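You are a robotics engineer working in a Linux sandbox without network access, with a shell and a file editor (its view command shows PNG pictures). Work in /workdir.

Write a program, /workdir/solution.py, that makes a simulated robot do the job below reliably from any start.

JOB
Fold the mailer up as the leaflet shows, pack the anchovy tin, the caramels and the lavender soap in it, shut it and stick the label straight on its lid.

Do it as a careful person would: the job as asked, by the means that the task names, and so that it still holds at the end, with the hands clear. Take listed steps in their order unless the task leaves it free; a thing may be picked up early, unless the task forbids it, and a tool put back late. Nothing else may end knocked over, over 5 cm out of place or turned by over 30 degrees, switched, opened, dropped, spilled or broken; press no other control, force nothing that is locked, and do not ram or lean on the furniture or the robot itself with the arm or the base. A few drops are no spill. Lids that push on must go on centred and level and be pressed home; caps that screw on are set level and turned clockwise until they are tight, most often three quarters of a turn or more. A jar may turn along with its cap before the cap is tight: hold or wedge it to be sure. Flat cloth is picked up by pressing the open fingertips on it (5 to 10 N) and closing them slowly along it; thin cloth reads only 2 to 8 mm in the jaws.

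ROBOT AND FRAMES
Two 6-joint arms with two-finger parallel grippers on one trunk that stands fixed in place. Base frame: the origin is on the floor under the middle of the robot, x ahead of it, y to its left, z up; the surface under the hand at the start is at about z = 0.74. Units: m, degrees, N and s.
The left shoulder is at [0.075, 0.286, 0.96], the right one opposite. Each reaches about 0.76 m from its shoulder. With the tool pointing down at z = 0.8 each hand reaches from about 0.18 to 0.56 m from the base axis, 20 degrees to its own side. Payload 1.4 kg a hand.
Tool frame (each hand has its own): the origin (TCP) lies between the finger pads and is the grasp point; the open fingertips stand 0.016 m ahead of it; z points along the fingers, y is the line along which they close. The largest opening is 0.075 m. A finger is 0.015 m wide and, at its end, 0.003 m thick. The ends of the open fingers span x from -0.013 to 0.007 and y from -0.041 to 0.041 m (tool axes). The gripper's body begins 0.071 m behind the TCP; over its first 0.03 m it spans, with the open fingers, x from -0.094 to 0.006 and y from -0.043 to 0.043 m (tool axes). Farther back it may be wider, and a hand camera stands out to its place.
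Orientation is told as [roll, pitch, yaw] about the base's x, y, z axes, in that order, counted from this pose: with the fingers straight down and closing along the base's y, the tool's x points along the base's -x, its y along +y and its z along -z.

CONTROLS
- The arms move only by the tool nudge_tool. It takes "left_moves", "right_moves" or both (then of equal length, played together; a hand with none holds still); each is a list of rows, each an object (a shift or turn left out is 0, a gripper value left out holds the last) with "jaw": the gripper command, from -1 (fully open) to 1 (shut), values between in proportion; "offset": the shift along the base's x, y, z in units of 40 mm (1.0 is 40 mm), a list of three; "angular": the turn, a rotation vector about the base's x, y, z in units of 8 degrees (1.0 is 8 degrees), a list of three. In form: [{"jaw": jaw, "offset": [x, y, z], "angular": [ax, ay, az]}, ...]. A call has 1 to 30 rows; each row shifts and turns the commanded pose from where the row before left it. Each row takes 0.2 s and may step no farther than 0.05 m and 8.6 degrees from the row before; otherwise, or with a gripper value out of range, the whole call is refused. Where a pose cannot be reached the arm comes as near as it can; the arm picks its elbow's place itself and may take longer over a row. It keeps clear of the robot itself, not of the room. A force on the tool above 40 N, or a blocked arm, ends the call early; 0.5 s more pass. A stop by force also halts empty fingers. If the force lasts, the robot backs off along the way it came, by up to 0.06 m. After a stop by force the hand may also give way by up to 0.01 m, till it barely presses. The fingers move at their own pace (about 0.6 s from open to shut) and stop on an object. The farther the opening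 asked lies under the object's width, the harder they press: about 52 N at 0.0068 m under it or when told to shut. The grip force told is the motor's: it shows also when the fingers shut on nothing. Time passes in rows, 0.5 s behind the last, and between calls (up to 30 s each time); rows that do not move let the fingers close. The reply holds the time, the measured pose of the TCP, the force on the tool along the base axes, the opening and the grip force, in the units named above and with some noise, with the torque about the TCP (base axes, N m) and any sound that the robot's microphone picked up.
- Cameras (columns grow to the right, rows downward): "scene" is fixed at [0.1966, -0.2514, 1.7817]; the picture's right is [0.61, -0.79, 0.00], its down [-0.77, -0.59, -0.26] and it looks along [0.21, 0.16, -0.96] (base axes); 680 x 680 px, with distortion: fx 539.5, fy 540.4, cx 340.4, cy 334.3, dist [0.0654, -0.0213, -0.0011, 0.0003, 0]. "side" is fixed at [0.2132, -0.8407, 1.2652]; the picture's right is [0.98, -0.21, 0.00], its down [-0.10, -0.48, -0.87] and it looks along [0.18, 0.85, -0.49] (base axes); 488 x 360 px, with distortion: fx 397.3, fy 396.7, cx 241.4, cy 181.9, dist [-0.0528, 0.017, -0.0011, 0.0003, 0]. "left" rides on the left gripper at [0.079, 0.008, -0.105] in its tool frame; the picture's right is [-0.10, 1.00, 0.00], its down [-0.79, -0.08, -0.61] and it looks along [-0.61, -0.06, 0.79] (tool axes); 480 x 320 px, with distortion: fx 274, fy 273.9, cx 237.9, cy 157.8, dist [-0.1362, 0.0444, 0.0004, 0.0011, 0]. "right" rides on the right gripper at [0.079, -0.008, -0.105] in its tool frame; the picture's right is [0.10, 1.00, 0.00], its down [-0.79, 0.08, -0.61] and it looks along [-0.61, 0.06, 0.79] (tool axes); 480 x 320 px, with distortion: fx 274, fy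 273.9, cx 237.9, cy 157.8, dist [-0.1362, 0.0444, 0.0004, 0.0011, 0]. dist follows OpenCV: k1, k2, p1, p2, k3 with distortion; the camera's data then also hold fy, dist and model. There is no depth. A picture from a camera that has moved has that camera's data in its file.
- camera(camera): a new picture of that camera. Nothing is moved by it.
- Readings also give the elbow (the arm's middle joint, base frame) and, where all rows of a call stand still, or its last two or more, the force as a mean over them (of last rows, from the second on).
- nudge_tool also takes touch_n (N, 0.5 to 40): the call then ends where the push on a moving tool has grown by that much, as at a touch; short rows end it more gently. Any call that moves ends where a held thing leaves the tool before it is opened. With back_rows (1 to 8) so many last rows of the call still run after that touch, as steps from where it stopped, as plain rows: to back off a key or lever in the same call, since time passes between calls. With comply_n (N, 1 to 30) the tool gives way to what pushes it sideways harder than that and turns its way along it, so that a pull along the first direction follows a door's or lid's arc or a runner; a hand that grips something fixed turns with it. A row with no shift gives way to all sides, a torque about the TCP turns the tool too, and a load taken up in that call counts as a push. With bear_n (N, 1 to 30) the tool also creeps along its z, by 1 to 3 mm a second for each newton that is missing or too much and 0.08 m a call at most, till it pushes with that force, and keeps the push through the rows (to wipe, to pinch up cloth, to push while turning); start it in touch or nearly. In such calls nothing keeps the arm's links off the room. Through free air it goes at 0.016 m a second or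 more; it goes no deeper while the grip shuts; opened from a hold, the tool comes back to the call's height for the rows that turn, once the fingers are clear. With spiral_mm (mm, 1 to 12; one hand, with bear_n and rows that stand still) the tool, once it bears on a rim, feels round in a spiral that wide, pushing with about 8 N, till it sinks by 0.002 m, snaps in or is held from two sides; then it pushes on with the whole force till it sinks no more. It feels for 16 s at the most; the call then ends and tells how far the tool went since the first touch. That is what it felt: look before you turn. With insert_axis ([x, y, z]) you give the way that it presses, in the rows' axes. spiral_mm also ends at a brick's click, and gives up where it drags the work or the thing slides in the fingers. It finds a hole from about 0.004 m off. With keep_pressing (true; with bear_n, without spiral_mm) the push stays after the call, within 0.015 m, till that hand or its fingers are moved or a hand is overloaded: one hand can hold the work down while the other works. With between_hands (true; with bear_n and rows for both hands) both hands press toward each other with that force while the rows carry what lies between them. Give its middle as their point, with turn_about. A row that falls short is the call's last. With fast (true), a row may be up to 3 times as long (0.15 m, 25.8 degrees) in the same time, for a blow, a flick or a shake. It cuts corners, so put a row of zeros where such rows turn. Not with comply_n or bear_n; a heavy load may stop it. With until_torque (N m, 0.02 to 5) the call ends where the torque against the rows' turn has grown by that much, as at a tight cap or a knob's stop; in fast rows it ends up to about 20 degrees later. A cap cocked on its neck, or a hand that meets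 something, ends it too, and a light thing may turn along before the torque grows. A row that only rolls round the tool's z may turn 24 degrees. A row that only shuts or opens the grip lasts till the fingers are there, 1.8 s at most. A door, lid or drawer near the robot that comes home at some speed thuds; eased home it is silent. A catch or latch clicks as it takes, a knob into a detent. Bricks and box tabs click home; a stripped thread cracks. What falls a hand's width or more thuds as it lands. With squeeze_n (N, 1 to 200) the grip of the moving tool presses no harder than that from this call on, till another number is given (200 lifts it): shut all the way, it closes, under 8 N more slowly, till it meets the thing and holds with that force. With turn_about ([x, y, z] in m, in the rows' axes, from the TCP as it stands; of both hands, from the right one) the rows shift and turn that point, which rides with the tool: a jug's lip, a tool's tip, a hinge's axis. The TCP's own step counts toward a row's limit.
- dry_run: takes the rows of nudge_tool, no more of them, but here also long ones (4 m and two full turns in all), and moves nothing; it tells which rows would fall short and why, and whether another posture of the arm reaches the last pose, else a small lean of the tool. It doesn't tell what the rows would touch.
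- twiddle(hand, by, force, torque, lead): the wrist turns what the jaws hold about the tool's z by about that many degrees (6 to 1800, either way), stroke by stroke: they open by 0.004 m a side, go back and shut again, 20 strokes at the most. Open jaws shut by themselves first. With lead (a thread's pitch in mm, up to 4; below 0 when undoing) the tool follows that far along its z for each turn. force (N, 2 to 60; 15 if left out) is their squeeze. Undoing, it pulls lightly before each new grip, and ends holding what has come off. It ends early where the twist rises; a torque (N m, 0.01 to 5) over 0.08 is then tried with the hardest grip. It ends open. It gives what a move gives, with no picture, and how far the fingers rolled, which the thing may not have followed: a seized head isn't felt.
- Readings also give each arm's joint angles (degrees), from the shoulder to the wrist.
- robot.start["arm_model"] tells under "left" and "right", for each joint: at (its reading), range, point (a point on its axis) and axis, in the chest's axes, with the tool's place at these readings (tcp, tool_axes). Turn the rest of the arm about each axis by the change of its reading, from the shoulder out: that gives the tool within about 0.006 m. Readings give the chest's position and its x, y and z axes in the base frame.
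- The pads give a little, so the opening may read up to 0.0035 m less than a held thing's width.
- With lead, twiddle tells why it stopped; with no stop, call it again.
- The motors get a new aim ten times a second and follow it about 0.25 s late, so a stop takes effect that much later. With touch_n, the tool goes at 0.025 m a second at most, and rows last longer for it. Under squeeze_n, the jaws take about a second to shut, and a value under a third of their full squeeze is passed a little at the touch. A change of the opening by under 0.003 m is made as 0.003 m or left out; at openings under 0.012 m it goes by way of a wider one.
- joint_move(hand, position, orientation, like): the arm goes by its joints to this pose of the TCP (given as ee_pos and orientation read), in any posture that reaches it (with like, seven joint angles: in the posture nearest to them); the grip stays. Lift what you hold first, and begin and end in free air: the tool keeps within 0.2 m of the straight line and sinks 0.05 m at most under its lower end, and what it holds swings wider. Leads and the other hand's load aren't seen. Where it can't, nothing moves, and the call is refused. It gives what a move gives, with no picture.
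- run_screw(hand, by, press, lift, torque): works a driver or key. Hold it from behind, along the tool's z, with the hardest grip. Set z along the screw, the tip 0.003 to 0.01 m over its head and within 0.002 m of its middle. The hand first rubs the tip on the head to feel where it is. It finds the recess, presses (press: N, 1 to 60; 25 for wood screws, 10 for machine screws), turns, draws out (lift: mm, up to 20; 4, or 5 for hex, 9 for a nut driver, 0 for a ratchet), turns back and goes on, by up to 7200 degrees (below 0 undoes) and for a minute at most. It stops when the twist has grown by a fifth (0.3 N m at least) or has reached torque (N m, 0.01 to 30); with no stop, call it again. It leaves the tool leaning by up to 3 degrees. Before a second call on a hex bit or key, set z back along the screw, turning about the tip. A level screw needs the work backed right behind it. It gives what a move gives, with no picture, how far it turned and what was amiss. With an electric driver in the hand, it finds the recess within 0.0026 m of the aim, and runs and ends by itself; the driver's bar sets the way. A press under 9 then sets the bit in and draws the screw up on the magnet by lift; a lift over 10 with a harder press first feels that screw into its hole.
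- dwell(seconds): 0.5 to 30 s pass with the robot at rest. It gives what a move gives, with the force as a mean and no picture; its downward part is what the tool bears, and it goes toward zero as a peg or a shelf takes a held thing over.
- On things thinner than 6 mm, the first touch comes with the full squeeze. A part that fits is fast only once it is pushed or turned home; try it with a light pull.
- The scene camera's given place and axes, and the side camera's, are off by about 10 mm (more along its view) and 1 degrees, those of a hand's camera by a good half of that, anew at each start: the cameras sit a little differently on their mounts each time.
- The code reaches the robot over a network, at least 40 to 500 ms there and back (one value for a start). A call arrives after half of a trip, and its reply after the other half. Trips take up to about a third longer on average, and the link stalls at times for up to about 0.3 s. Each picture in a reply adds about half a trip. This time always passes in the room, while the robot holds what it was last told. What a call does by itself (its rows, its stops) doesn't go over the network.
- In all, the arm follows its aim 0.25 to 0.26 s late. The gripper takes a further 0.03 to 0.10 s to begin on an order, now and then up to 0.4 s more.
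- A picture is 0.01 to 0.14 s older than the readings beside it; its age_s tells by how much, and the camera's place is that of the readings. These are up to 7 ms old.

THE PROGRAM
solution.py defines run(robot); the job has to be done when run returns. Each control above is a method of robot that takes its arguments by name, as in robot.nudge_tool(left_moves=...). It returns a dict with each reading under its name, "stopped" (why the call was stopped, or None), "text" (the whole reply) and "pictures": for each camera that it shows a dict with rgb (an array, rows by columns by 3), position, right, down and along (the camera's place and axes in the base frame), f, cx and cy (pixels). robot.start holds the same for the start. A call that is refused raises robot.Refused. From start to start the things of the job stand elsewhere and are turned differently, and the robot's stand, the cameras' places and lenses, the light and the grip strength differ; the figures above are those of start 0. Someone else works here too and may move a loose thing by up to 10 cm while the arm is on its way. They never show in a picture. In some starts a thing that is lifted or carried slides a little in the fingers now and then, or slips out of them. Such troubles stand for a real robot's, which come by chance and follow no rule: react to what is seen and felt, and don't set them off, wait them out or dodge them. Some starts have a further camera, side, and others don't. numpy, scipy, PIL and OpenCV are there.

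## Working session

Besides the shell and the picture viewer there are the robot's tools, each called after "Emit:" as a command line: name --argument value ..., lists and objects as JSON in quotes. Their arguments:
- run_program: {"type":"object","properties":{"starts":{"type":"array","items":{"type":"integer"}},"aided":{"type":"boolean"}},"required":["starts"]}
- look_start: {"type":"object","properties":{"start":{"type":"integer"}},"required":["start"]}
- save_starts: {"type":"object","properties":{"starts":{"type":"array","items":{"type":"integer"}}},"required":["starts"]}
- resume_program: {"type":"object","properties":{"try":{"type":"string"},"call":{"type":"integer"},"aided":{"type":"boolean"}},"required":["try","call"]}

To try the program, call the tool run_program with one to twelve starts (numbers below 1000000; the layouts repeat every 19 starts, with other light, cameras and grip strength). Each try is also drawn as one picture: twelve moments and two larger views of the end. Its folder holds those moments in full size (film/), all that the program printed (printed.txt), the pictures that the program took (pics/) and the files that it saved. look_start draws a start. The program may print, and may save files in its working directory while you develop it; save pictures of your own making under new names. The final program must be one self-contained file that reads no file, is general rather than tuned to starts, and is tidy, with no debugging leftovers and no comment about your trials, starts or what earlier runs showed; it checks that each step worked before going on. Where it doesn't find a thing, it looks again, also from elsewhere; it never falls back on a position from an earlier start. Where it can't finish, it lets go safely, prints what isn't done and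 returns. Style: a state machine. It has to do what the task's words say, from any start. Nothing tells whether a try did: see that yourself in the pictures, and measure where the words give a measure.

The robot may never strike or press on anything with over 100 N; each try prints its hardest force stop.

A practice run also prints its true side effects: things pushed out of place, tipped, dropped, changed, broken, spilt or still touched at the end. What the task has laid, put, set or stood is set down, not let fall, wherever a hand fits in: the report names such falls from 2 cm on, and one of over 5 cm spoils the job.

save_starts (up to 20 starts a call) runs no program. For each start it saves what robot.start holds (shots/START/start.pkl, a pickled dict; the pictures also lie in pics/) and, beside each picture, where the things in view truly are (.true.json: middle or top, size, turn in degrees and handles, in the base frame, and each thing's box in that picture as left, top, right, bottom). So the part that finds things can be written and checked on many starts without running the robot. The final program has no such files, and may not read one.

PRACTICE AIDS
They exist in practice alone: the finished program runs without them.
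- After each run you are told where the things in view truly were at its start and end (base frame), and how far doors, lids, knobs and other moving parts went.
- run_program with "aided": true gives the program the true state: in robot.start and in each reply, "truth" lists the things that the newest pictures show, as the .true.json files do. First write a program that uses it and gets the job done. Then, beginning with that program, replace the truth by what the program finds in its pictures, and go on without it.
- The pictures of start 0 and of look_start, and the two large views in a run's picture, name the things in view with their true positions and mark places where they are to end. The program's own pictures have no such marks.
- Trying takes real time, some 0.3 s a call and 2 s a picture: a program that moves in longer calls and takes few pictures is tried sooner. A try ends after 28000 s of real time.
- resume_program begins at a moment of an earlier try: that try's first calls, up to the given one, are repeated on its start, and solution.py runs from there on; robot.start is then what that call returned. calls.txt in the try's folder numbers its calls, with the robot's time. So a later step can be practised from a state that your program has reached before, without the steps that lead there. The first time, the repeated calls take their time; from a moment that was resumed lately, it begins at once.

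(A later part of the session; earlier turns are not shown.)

Emit:
run_program --starts '[364,365,366,367]'

```text
start 364: the program ran to its end; ended at 2389 s after 1439 calls; force stops 0; side effects: none; picture: runs/124_start364/film.png
truly, at the start (base frame, m): mailer middle [0.393, -0.038, 0.741], turned 59.0 degrees; anchovy tin middle [0.454, 0.213, 0.749], turned 57.0 degrees; mailer inside top [0.389, -0.035, 0.743], turned 59.0 degrees; caramels middle [0.236, 0.249, 0.749], turned 161.0 degrees; lavender soap middle [0.434, -0.362, 0.749], turned -96.0 degrees; label middle [0.518, -0.377, 0.815], turned -102.0 degrees; mailer right lid wing middle [0.295, 0.15, 0.741], turned to 0.0 degrees (shut 90.0, open 0.0); mailer right back ear middle [0.379, 0.112, 0.741], turned to 0.0 degrees (shut 90.0, open 0.0); mailer back wall middle [0.315, 0.009, 0.741], turned to -0.0 degrees (shut 90.0, open 0.0); mailer lid middle [0.239, 0.055, 0.741], turned to -0.0 degrees (shut 90.0, open 0.0); mailer right outer wall middle [0.46, 0.074, 0.741], turned to -0.0 degrees (shut 90.0, open 0.0); mailer tuck flap middle [0.166, 0.099, 0.741], turned to -0.0 degrees (shut 90.0, open 0.0); mailer right wall top middle [0.478, 0.104, 0.741], turned to 0.0 degrees (shut 90.0, open 0.0); mailer right inner wall middle [0.495, 0.133, 0.741], turned to 0.0 degrees (shut 90.0, open 0.0); mailer left lid wing middle [0.182, -0.039, 0.741], turned to 0.0 degrees (shut 90.0, open 0.0); mailer left back ear middle [0.254, -0.096, 0.741], turned to 0.0 degrees (shut 90.0, open 0.0)
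truly, at the end (base frame, m): label middle [0.384, -0.01, 0.804], turned -98.0 degrees; mailer right wall top middle [0.371, -0.082, 0.804], turned to 92.8 degrees (shut 90.0, open 0.0); mailer left wall top middle [0.396, 0.107, 0.804], turned to 93.3 degrees (shut 90.0, open 0.0); mailer right outer wall middle [0.37, -0.085, 0.773], turned to 89.6 degrees (shut 90.0, open 0.0); mailer right lid wing middle [0.372, -0.074, 0.779], turned to 89.0 degrees (shut 90.0, open 0.0); mailer right inner wall middle [0.371, -0.078, 0.773], turned to 86.5 degrees (shut 90.0, open 0.0); mailer left outer wall middle [0.396, 0.11, 0.773], turned to 89.6 degrees (shut 90.0, open 0.0); mailer left inner wall middle [0.395, 0.103, 0.773], turned to 86.0 degrees (shut 90.0, open 0.0); mailer left lid wing middle [0.395, 0.098, 0.779], turned to 91.2 degrees (shut 90.0, open 0.0); mailer front wall middle [0.324, 0.02, 0.773], turned to 89.2 degrees (shut 90.0, open 0.0); mailer tuck flap middle [0.327, 0.02, 0.772], turned to 88.5 degrees (shut 90.0, open 0.0); mailer lid middle [0.383, 0.013, 0.802], turned to 91.1 degrees (shut 90.0, open 0.0); mailer back wall middle [0.441, 0.005, 0.773], turned to 91.1 degrees (shut 90.0, open 0.0); label feeder middle [0.554, -0.385, 0.777], turned -102.0 degrees
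truly, parts that move: mailer right lid wing turns from 90 (shut) to 0 (open) degrees: 0 at the start, 0 to 146.8 on the way, 89 at the end; mailer right back ear turns from 90 (shut) to 0 (open) degrees: 0 at the start, -30 to 137.2 on the way, 89.5 at the end; mailer back wall turns from 90 (shut) to 0 (open) degrees: -0 at the start, -0 to 101 on the way, 91.1 at the end; mailer lid turns from 90 (shut) to 0 (open) degrees: -0 at the start, -14 to 91.2 on the way, 91.1 at the end; mailer right outer wall turns from 90 (shut) to 0 (open) degrees: -0 at the start, -0 to 90.4 on the way, 89.6 at the end; mailer tuck flap turns from 90 (shut) to 0 (open) degrees: -0 at the start, -0.7 to 129.8 on the way, 88.5 at the end; mailer right wall top turns from 90 (shut) to 0 (open) degrees: 0 at the start, 0 to 99.4 on the way, 92.8 at the end; mailer right inner wall turns from 90 (shut) to 0 (open) degrees: 0 at the start, 0 to 110 on the way, 86.5 at the end
477 s: crease the front and back walls
724 s: raise the back wall
786 s: stand the back wall up
861 s: stand the front wall up
940 s: fold the right front ear in
1014 s: fold the left front ear in
1141 s: fold the right back ear in
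1212 s: fold the left back ear in
1287 s: raise the right side
1373 s: roll the right side in
1517 s: raise the left side
1604 s: roll the left side in
1689 s: pack the anchovy tin
1750 s: pack the caramels
1800 s: pack the lavender soap
While working (pack the lavender soap): the lavender soap has moved
1823 s: pack the lavender soap
1892 s: draw the goods off the walls
1892 s: fold the right wing in
1982 s: fold the right wing in
2054 s: fold the left wing in
2130 s: crease the tuck flap
2196 s: shut the lid
2263 s: stick the label on
The mailer is folded, packed, shut and labelled.

start 365: the program ran to its end; ended at 2364 s after 1586 calls; force stops 0; side effects: none; picture: runs/124_start365/film.png
truly, at the start (base frame, m): mailer middle [0.262, 0.04, 0.741], turned -99.0 degrees; anchovy tin middle [0.199, 0.458, 0.749], turned -31.0 degrees; mailer inside top [0.266, 0.039, 0.743], turned -99.0 degrees; caramels middle [0.388, 0.367, 0.749], turned 9.0 degrees; lavender soap middle [0.271, -0.293, 0.749], turned 42.0 degrees; label middle [0.389, -0.264, 0.815], turned -83.0 degrees; mailer left outer wall middle [0.283, 0.168, 0.741], turned to -0.0 degrees (shut 90.0, open 0.0); mailer left wall top middle [0.289, 0.202, 0.741], turned to 0.0 degrees (shut 90.0, open 0.0); mailer right outer wall middle [0.241, -0.088, 0.741], turned to -0.0 degrees (shut 90.0, open 0.0); mailer left inner wall middle [0.295, 0.236, 0.741], turned to 0.0 degrees (shut 90.0, open 0.0); mailer left back ear middle [0.37, 0.145, 0.741], turned to 0.0 degrees (shut 90.0, open 0.0); mailer right wall top middle [0.235, -0.123, 0.741], turned to 0.0 degrees (shut 90.0, open 0.0); mailer right back ear middle [0.33, -0.094, 0.741], turned to 0.0 degrees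 (shut 90.0, open 0.0); mailer left front ear middle [0.194, 0.174, 0.741], turned to -0.0 degrees (shut 90.0, open 0.0); mailer right inner wall middle [0.23, -0.157, 0.741], turned to 0.0 degrees (shut 90.0, open 0.0); mailer right front ear middle [0.154, -0.065, 0.741], turned to -0.0 degrees (shut 90.0, open 0.0)
truly, at the end (base frame, m): label middle [0.405, -0.02, 0.804], turned -89.0 degrees; label feeder middle [0.426, -0.26, 0.777], turned -83.0 degrees; mailer left wall top middle [0.407, 0.093, 0.804], turned to 93.5 degrees (shut 90.0, open 0.0); mailer right wall top middle [0.405, -0.098, 0.804], turned to 93.0 degrees (shut 90.0, open 0.0); mailer left outer wall middle [0.407, 0.096, 0.773], turned to 89.6 degrees (shut 90.0, open 0.0); mailer right outer wall middle [0.405, -0.101, 0.773], turned to 89.6 degrees (shut 90.0, open 0.0); mailer left inner wall middle [0.407, 0.089, 0.773], turned to 85.8 degrees (shut 90.0, open 0.0); mailer left lid wing middle [0.407, 0.084, 0.779], turned to 91.1 degrees (shut 90.0, open 0.0); mailer right inner wall middle [0.405, -0.094, 0.773], turned to 86.4 degrees (shut 90.0, open 0.0); mailer right lid wing middle [0.406, -0.089, 0.779], turned to 90.9 degrees (shut 90.0, open 0.0); mailer lid middle [0.406, -0.002, 0.802], turned to 91.3 degrees (shut 90.0, open 0.0); mailer front wall middle [0.347, -0.002, 0.773], turned to 89.3 degrees (shut 90.0, open 0.0); mailer tuck flap middle [0.35, -0.002, 0.772], turned to 88.3 degrees (shut 90.0, open 0.0); mailer back wall middle [0.464, -0.003, 0.773], turned to 91.0 degrees (shut 90.0, open 0.0); leaflet middle [0.708, -0.012, 0.873], turned -84.0 degrees
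truly, parts that move: mailer left outer wall turns from 90 (shut) to 0 (open) degrees: -0 at the start, -0 to 90.4 on the way, 89.6 at the end; mailer left wall top turns from 90 (shut) to 0 (open) degrees: 0 at the start, -0.1 to 98.2 on the way, 93.5 at the end; mailer right outer wall turns from 90 (shut) to 0 (open) degrees: -0 at the start, -0 to 90.4 on the way, 89.6 at the end; mailer left inner wall turns from 90 (shut) to 0 (open) degrees: 0 at the start, 0 to 109.6 on the way, 85.8 at the end; mailer left back ear turns from 90 (shut) to 0 (open) degrees: 0 at the start, -28.1 to 140.4 on the way, 89.5 at the end; mailer right wall top turns from 90 (shut) to 0 (open) degrees: 0 at the start, -0.1 to 94.9 on the way, 93 at the end; mailer right back ear turns from 90 (shut) to 0 (open) degrees: 0 at the start, -28.2 to 139.7 on the way, 89.5 at the end; mailer left front ear turns from 90 (shut) to 0 (open) degrees: -0 at the start, -25.7 to 142.7 on the way, 89.5 at the end
333 s: crease the front and back walls
While working (crease the front and back walls): stopped in row 5 (right hand): the arm was blocked (hand on something outside); the commanded pose is now the measured one
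538 s: crease the front and back walls
632 s: raise the back wall
805 s: stand the back wall up
869 s: stand the front wall up
940 s: fold the right front ear in
1006 s: fold the left front ear in
1128 s: fold the right back ear in
1192 s: fold the left back ear in
1258 s: raise the right side
1350 s: roll the right side in
1482 s: raise the left side
1560 s: roll the left side in
1637 s: pack the anchovy tin
While working (pack the anchovy tin): the anchovy tin has moved
1658 s: pack the anchovy tin
While working (pack the anchovy tin): the anchovy tin has moved
1680 s: pack the anchovy tin
While working (pack the anchovy tin): the anchovy tin has moved
1702 s: pack the anchovy tin
While working (pack the anchovy tin): the anchovy tin has moved
1724 s: pack the anchovy tin
While working (pack the anchovy tin): the anchovy tin has moved
1747 s: pack the anchovy tin
1821 s: pack the caramels
1860 s: pack the lavender soap
1926 s: draw the goods off the walls
1926 s: fold the right wing in
2002 s: fold the left wing in
2133 s: crease the tuck flap
2193 s: shut the lid
2254 s: stick the label on
The mailer is folded, packed, shut and labelled.

start 366: the program ran to its end; ended at 1939 s after 1256 calls; force stops 0; side effects: none; picture: runs/124_start366/film.png
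truly, at the start (base frame, m): mailer middle [0.387, -0.059, 0.741], turned -102.0 degrees; anchovy tin middle [0.393, 0.273, 0.749], turned -74.0 degrees; mailer inside top [0.391, -0.06, 0.743], turned -102.0 degrees; caramels middle [0.613, 0.199, 0.749], turned 107.0 degrees; lavender soap middle [0.326, -0.37, 0.749], turned 77.0 degrees; label middle [0.448, -0.416, 0.815], turned -95.0 degrees; mailer left front ear middle [0.326, 0.078, 0.741], turned to -0.0 degrees (shut 90.0, open 0.0); mailer front wall middle [0.299, -0.04, 0.741], turned to 0.0 degrees (shut 90.0, open 0.0); mailer left outer wall middle [0.415, 0.068, 0.741], turned to -0.0 degrees (shut 90.0, open 0.0); mailer right front ear middle [0.274, -0.159, 0.741], turned to -0.0 degrees (shut 90.0, open 0.0); mailer left wall top middle [0.422, 0.102, 0.741], turned to 0.0 degrees (shut 90.0, open 0.0); mailer right outer wall middle [0.359, -0.186, 0.741], turned to -0.0 degrees (shut 90.0, open 0.0); mailer right wall top middle [0.352, -0.22, 0.741], turned to 0.0 degrees (shut 90.0, open 0.0); mailer left inner wall middle [0.429, 0.135, 0.741], turned to 0.0 degrees (shut 90.0, open 0.0); mailer right inner wall middle [0.345, -0.254, 0.741], turned to 0.0 degrees (shut 90.0, open 0.0); mailer right back ear middle [0.448, -0.197, 0.741], turned to 0.0 degrees (shut 90.0, open 0.0)
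truly, at the end (base frame, m): label middle [0.392, -0.025, 0.804], turned -91.0 degrees; mailer left wall top middle [0.394, 0.09, 0.804], turned to 93.8 degrees (shut 90.0, open 0.0); mailer right wall top middle [0.39, -0.101, 0.804], turned to 92.8 degrees (shut 90.0, open 0.0); mailer left outer wall middle [0.394, 0.093, 0.773], turned to 89.6 degrees (shut 90.0, open 0.0); mailer right outer wall middle [0.39, -0.104, 0.773], turned to 89.6 degrees (shut 90.0, open 0.0); mailer left inner wall middle [0.394, 0.086, 0.773], turned to 85.5 degrees (shut 90.0, open 0.0); mailer left lid wing middle [0.394, 0.081, 0.779], turned to 91.1 degrees (shut 90.0, open 0.0); mailer right inner wall middle [0.39, -0.097, 0.773], turned to 86.6 degrees (shut 90.0, open 0.0); mailer right lid wing middle [0.391, -0.091, 0.779], turned to 93.3 degrees (shut 90.0, open 0.0); label feeder middle [0.484, -0.419, 0.777], turned -95.0 degrees; mailer lid middle [0.392, -0.006, 0.802], turned to 91.2 degrees (shut 90.0, open 0.0); mailer front wall middle [0.333, -0.004, 0.773], turned to 89.3 degrees (shut 90.0, open 0.0); mailer tuck flap middle [0.336, -0.004, 0.772], turned to 88.4 degrees (shut 90.0, open 0.0); mailer back wall middle [0.45, -0.007, 0.773], turned to 91.1 degrees (shut 90.0, open 0.0)
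truly, parts that move: mailer left front ear turns from 90 (shut) to 0 (open) degrees: -0 at the start, -39.2 to 141 on the way, 89.5 at the end; mailer front wall turns from 90 (shut) to 0 (open) degrees: 0 at the start, 0 to 149.7 on the way, 89.3 at the end; mailer left outer wall turns from 90 (shut) to 0 (open) degrees: -0 at the start, -0 to 90.4 on the way, 89.6 at the end; mailer right front ear turns from 90 (shut) to 0 (open) degrees: -0 at the start, -39.2 to 158 on the way, 89.5 at the end; mailer left wall top turns from 90 (shut) to 0 (open) degrees: 0 at the start, -0.1 to 99.8 on the way, 93.8 at the end; mailer right outer wall turns from 90 (shut) to 0 (open) degrees: -0 at the start, -0 to 90.5 on the way, 89.6 at the end; mailer right wall top turns from 90 (shut) to 0 (open) degrees: 0 at the start, 0 to 99.5 on the way, 92.8 at the end; mailer left inner wall turns from 90 (shut) to 0 (open) degrees: 0 at the start, 0 to 106.3 on the way, 85.5 at the end
255 s: crease the front and back walls
384 s: raise the back wall
447 s: stand the back wall up
582 s: stand the front wall up
651 s: stand the back wall up
715 s: fold the right front ear in
784 s: fold the left front ear in
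853 s: fold the right back ear in
921 s: fold the right front ear in
981 s: fold the left back ear in
1051 s: raise the right side
1130 s: roll the right side in
1262 s: raise the left side
1341 s: roll the left side in
1419 s: pack the anchovy tin
1466 s: pack the caramels
1516 s: pack the lavender soap
1554 s: draw the goods off the walls
1554 s: fold the right wing in
1633 s: fold the left wing in
1701 s: crease the tuck flap
1764 s: shut the lid
1827 s: stick the label on
The mailer is folded, packed, shut and labelled.

start 367: the program ran to its end; ended at 1921 s after 1175 calls; force stops 0; side effects: none; picture: runs/124_start367/film.png
truly, at the start (base frame, m): mailer middle [0.464, 0.114, 0.741], turned -84.0 degrees; anchovy tin middle [0.453, 0.552, 0.749], turned -162.0 degrees; mailer inside top [0.468, 0.114, 0.743], turned -84.0 degrees; caramels middle [0.615, 0.441, 0.749], turned 95.0 degrees; lavender soap middle [0.48, -0.251, 0.749], turned 53.0 degrees; label middle [0.619, -0.147, 0.815], turned -84.0 degrees; mailer left front ear middle [0.363, 0.225, 0.741], turned to -0.0 degrees (shut 90.0, open 0.0); mailer left outer wall middle [0.451, 0.243, 0.741], turned to -0.0 degrees (shut 90.0, open 0.0); mailer left wall top middle [0.447, 0.278, 0.741], turned to 0.0 degrees (shut 90.0, open 0.0); mailer front wall middle [0.374, 0.105, 0.741], turned to 0.0 degrees (shut 90.0, open 0.0); mailer left inner wall middle [0.444, 0.312, 0.741], turned to 0.0 degrees (shut 90.0, open 0.0); mailer left back ear middle [0.54, 0.243, 0.741], turned to 0.0 degrees (shut 90.0, open 0.0); mailer right front ear middle [0.387, -0.016, 0.741], turned to -0.0 degrees (shut 90.0, open 0.0); mailer back wall middle [0.554, 0.123,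 0.741], turned to -0.0 degrees (shut 90.0, open 0.0); mailer right outer wall middle [0.477, -0.016, 0.741], turned to -0.0 degrees (shut 90.0, open 0.0); mailer left lid wing middle [0.632, 0.241, 0.741], turned to 0.0 degrees (shut 90.0, open 0.0)
truly, at the end (base frame, m): label middle [0.397, -0.025, 0.804], turned -91.0 degrees; mailer left wall top middle [0.399, 0.093, 0.804], turned to 93.5 degrees (shut 90.0, open 0.0); mailer right wall top middle [0.39, -0.098, 0.804], turned to 93.1 degrees (shut 90.0, open 0.0); mailer left outer wall middle [0.4, 0.096, 0.773], turned to 89.6 degrees (shut 90.0, open 0.0); mailer right outer wall middle [0.39, -0.101, 0.773], turned to 89.6 degrees (shut 90.0, open 0.0); mailer left lid wing middle [0.4, 0.085, 0.779], turned to 89.0 degrees (shut 90.0, open 0.0); mailer left inner wall middle [0.399, 0.089, 0.773], turned to 85.9 degrees (shut 90.0, open 0.0); mailer right lid wing middle [0.391, -0.09, 0.779], turned to 89.3 degrees (shut 90.0, open 0.0); mailer right inner wall middle [0.39, -0.094, 0.773], turned to 86.3 degrees (shut 90.0, open 0.0); mailer lid middle [0.395, -0.003, 0.802], turned to 91.2 degrees (shut 90.0, open 0.0); mailer front wall middle [0.336, 0.0, 0.773], turned to 89.3 degrees (shut 90.0, open 0.0); mailer back wall middle [0.453, -0.005, 0.773], turned to 91.1 degrees (shut 90.0, open 0.0); label feeder middle [0.656, -0.144, 0.777], turned -84.0 degrees
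truly, parts that move: mailer left front ear turns from 90 (shut) to 0 (open) degrees: -0 at the start, -29.2 to 142.5 on the way, 89.5 at the end; mailer left outer wall turns from 90 (shut) to 0 (open) degrees: -0 at the start, -0 to 90.4 on the way, 89.6 at the end; mailer left wall top turns from 90 (shut) to 0 (open) degrees: 0 at the start, -0.1 to 98.4 on the way, 93.5 at the end; mailer front wall turns from 90 (shut) to 0 (open) degrees: 0 at the start, -0.3 to 147.3 on the way, 89.3 at the end; mailer left inner wall turns from 90 (shut) to 0 (open) degrees: 0 at the start, 0 to 107.3 on the way, 85.9 at the end; mailer left back ear turns from 90 (shut) to 0 (open) degrees: 0 at the start, -25.4 to 144.2 on the way, 90.1 at the end; mailer right front ear turns from 90 (shut) to 0 (open) degrees: -0 at the start, -29.2 to 139.5 on the way, 89.5 at the end; mailer back wall turns from 90 (shut) to 0 (open) degrees: -0 at the start, -0 to 99.4 on the way, 91.1 at the end
159 s: crease the front and back walls
284 s: raise the back wall
440 s: stand the back wall up
510 s: stand the front wall up
587 s: fold the right front ear in
660 s: fold the left front ear in
768 s: fold the right back ear in
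887 s: fold the left back ear in
955 s: raise the right side
1038 s: roll the right side in
1178 s: raise the left side
1259 s: roll the left side in
1342 s: pack the anchovy tin
1389 s: pack the caramels
1461 s: pack the lavender soap
1508 s: draw the goods off the walls
1508 s: fold the right wing in
1593 s: fold the left wing in
1669 s: crease the tuck flap
1735 s: shut the lid
1802 s: stick the label on
The mailer is folded, packed, shut and labelled.
```

```bash
cd /workdir; ls runs/124_start364; for s in 364 365 366 367; do echo == $s; tail -n 8 runs/124_start$s/printed.txt; done
```

```text
calls.txt
film
film.png
pics
printed.txt
solution.py
== 364
1892 s: draw the goods off the walls
1892 s: fold the right wing in
1982 s: fold the right wing in
2054 s: fold the left wing in
2130 s: crease the tuck flap
2196 s: shut the lid
2263 s: stick the label on
The mailer is folded, packed, shut and labelled.
== 365
1860 s: pack the lavender soap
1926 s: draw the goods off the walls
1926 s: fold the right wing in
2002 s: fold the left wing in
2133 s: crease the tuck flap
2193 s: shut the lid
2254 s: stick the label on
The mailer is folded, packed, shut and labelled.
== 366
1516 s: pack the lavender soap
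1554 s: draw the goods off the walls
1554 s: fold the right wing in
1633 s: fold the left wing in
1701 s: crease the tuck flap
1764 s: shut the lid
1827 s: stick the label on
The mailer is folded, packed, shut and labelled.
== 367
1461 s: pack the lavender soap
1508 s: draw the goods off the walls
1508 s: fold the right wing in
1593 s: fold the left wing in
1669 s: crease the tuck flap
1735 s: shut the lid
1802 s: stick the label on
The mailer is folded, packed, shut and labelled.
```

View /workdir/runs/124_start364/film.png

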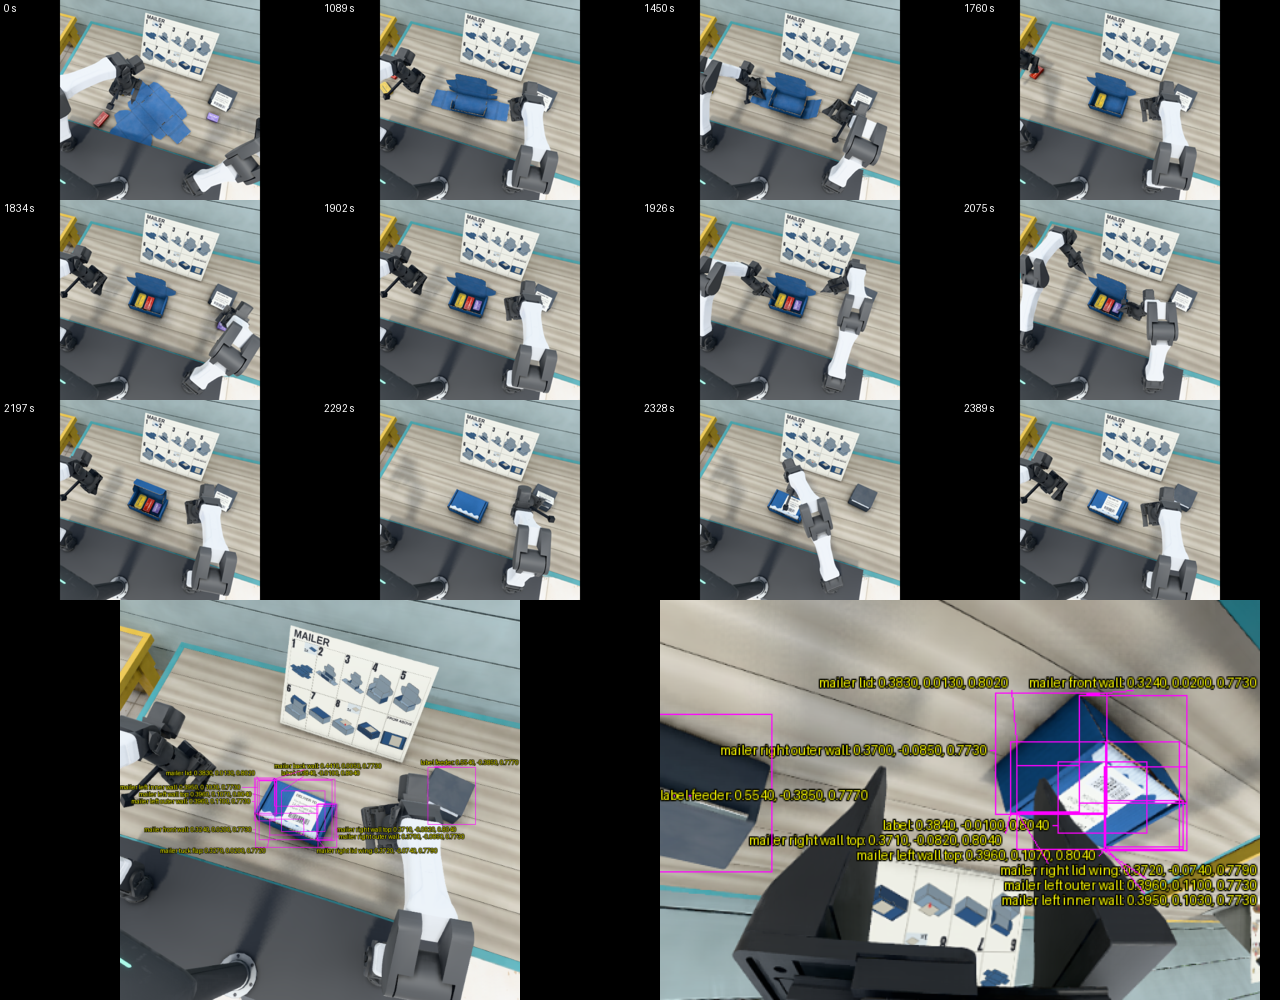

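View /workdir/runs/124_start365/film.png

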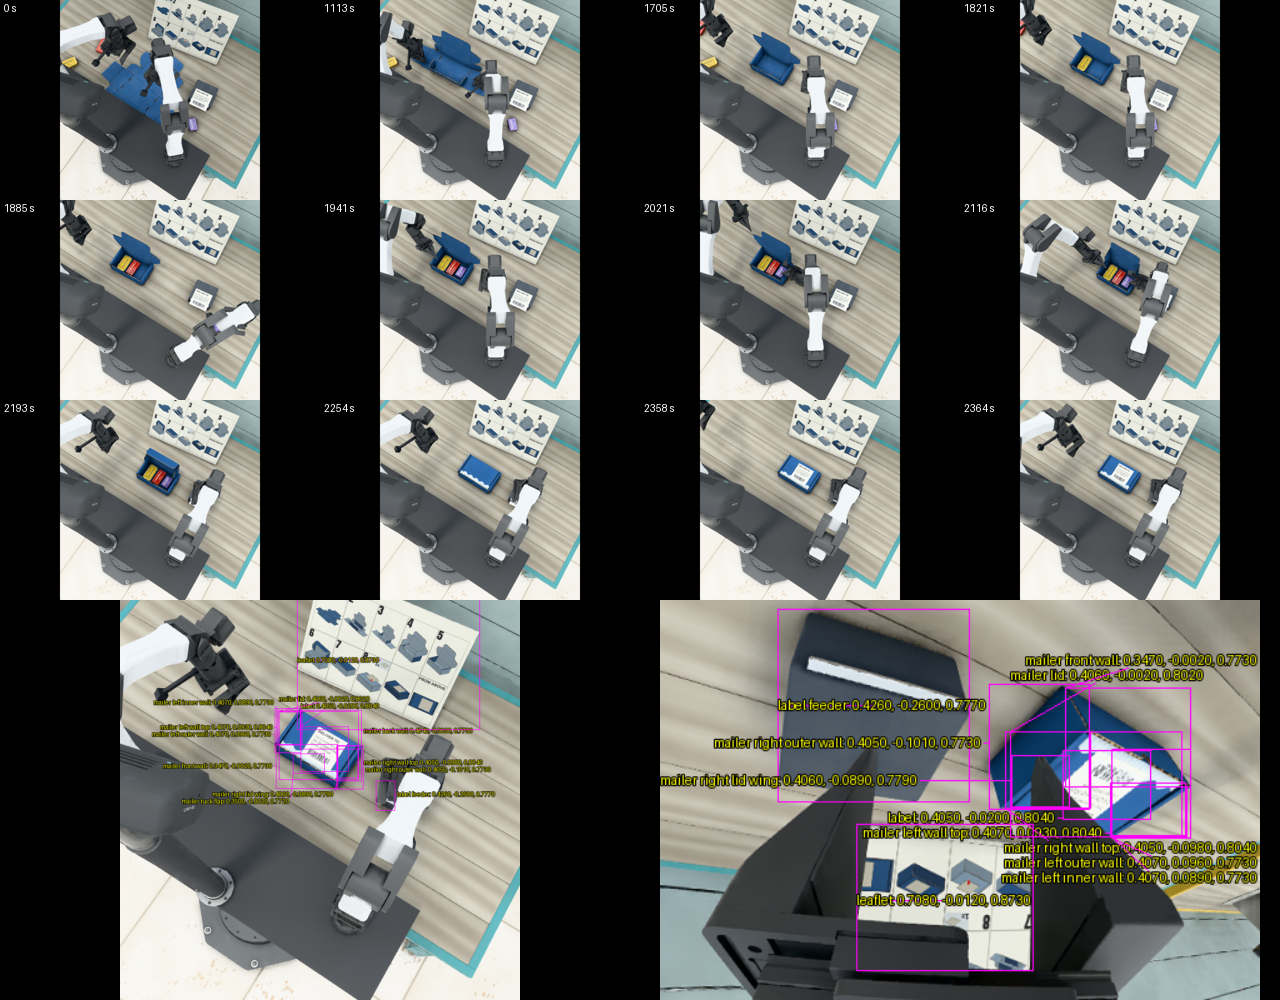

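View /workdir/runs/124_start366/film.png

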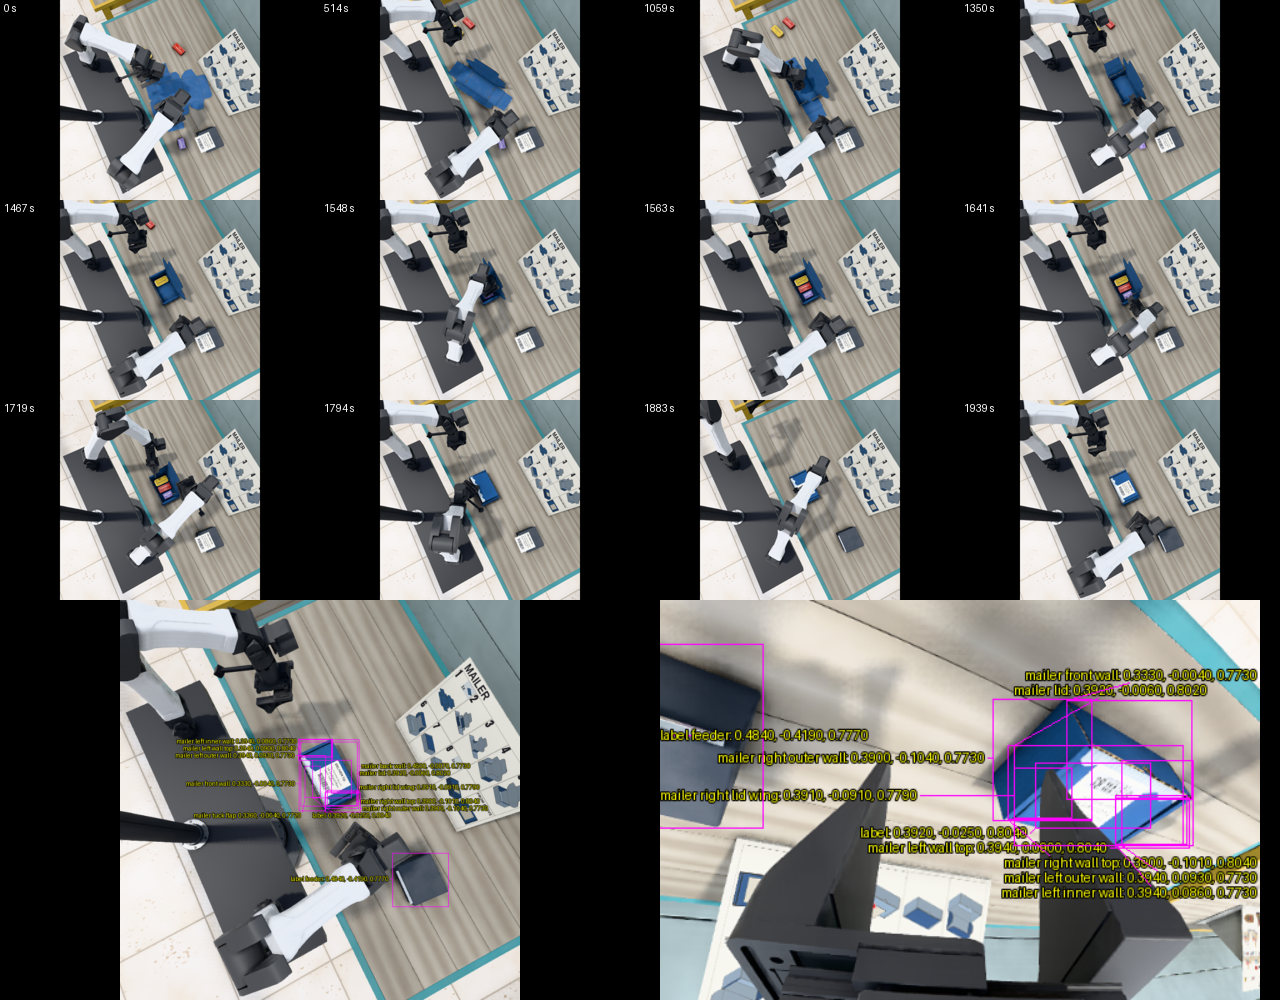

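View /workdir/runs/124_start367/film.png

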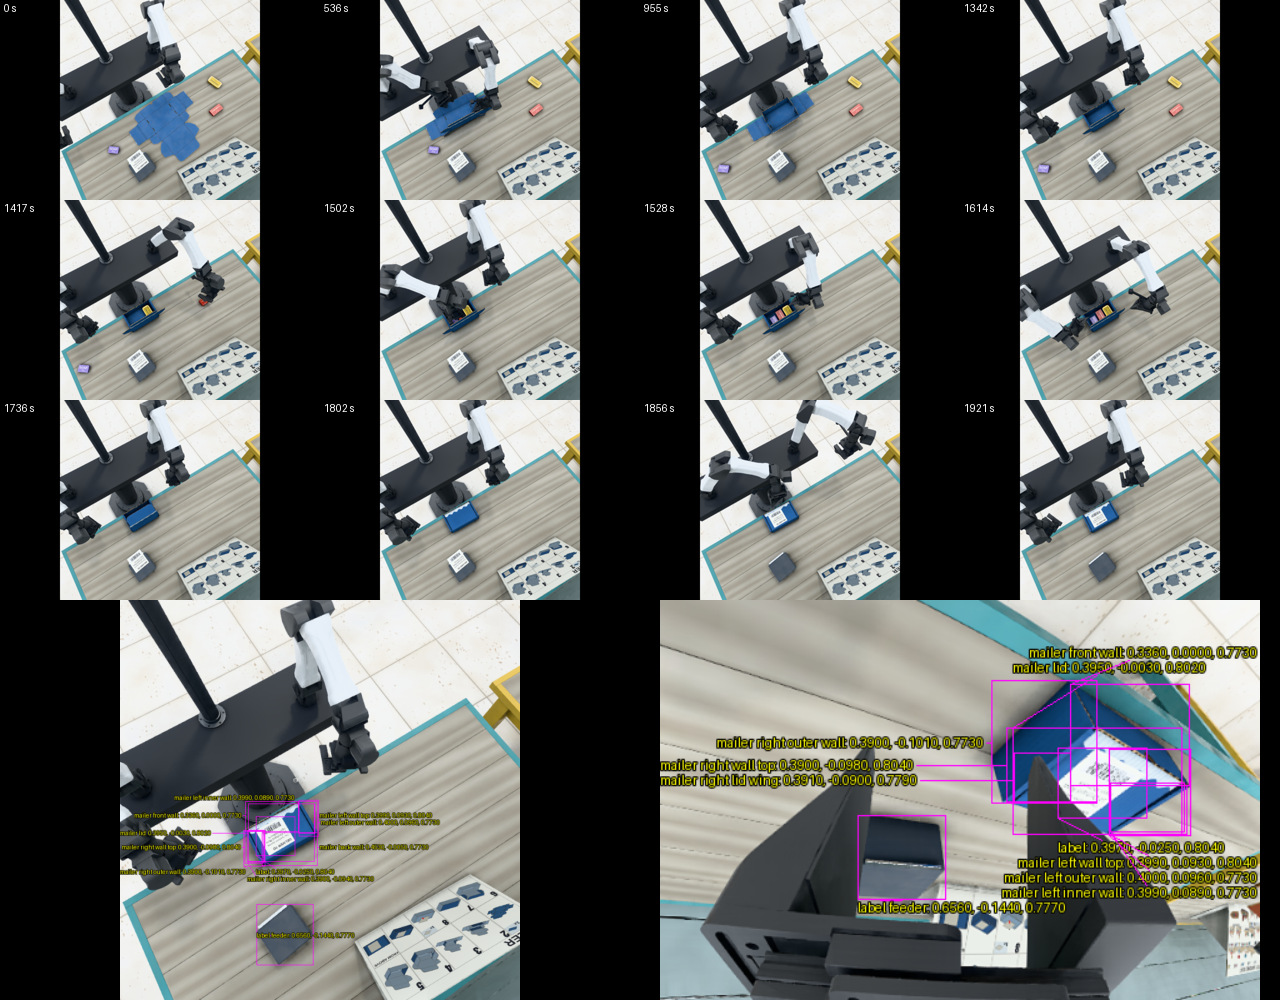

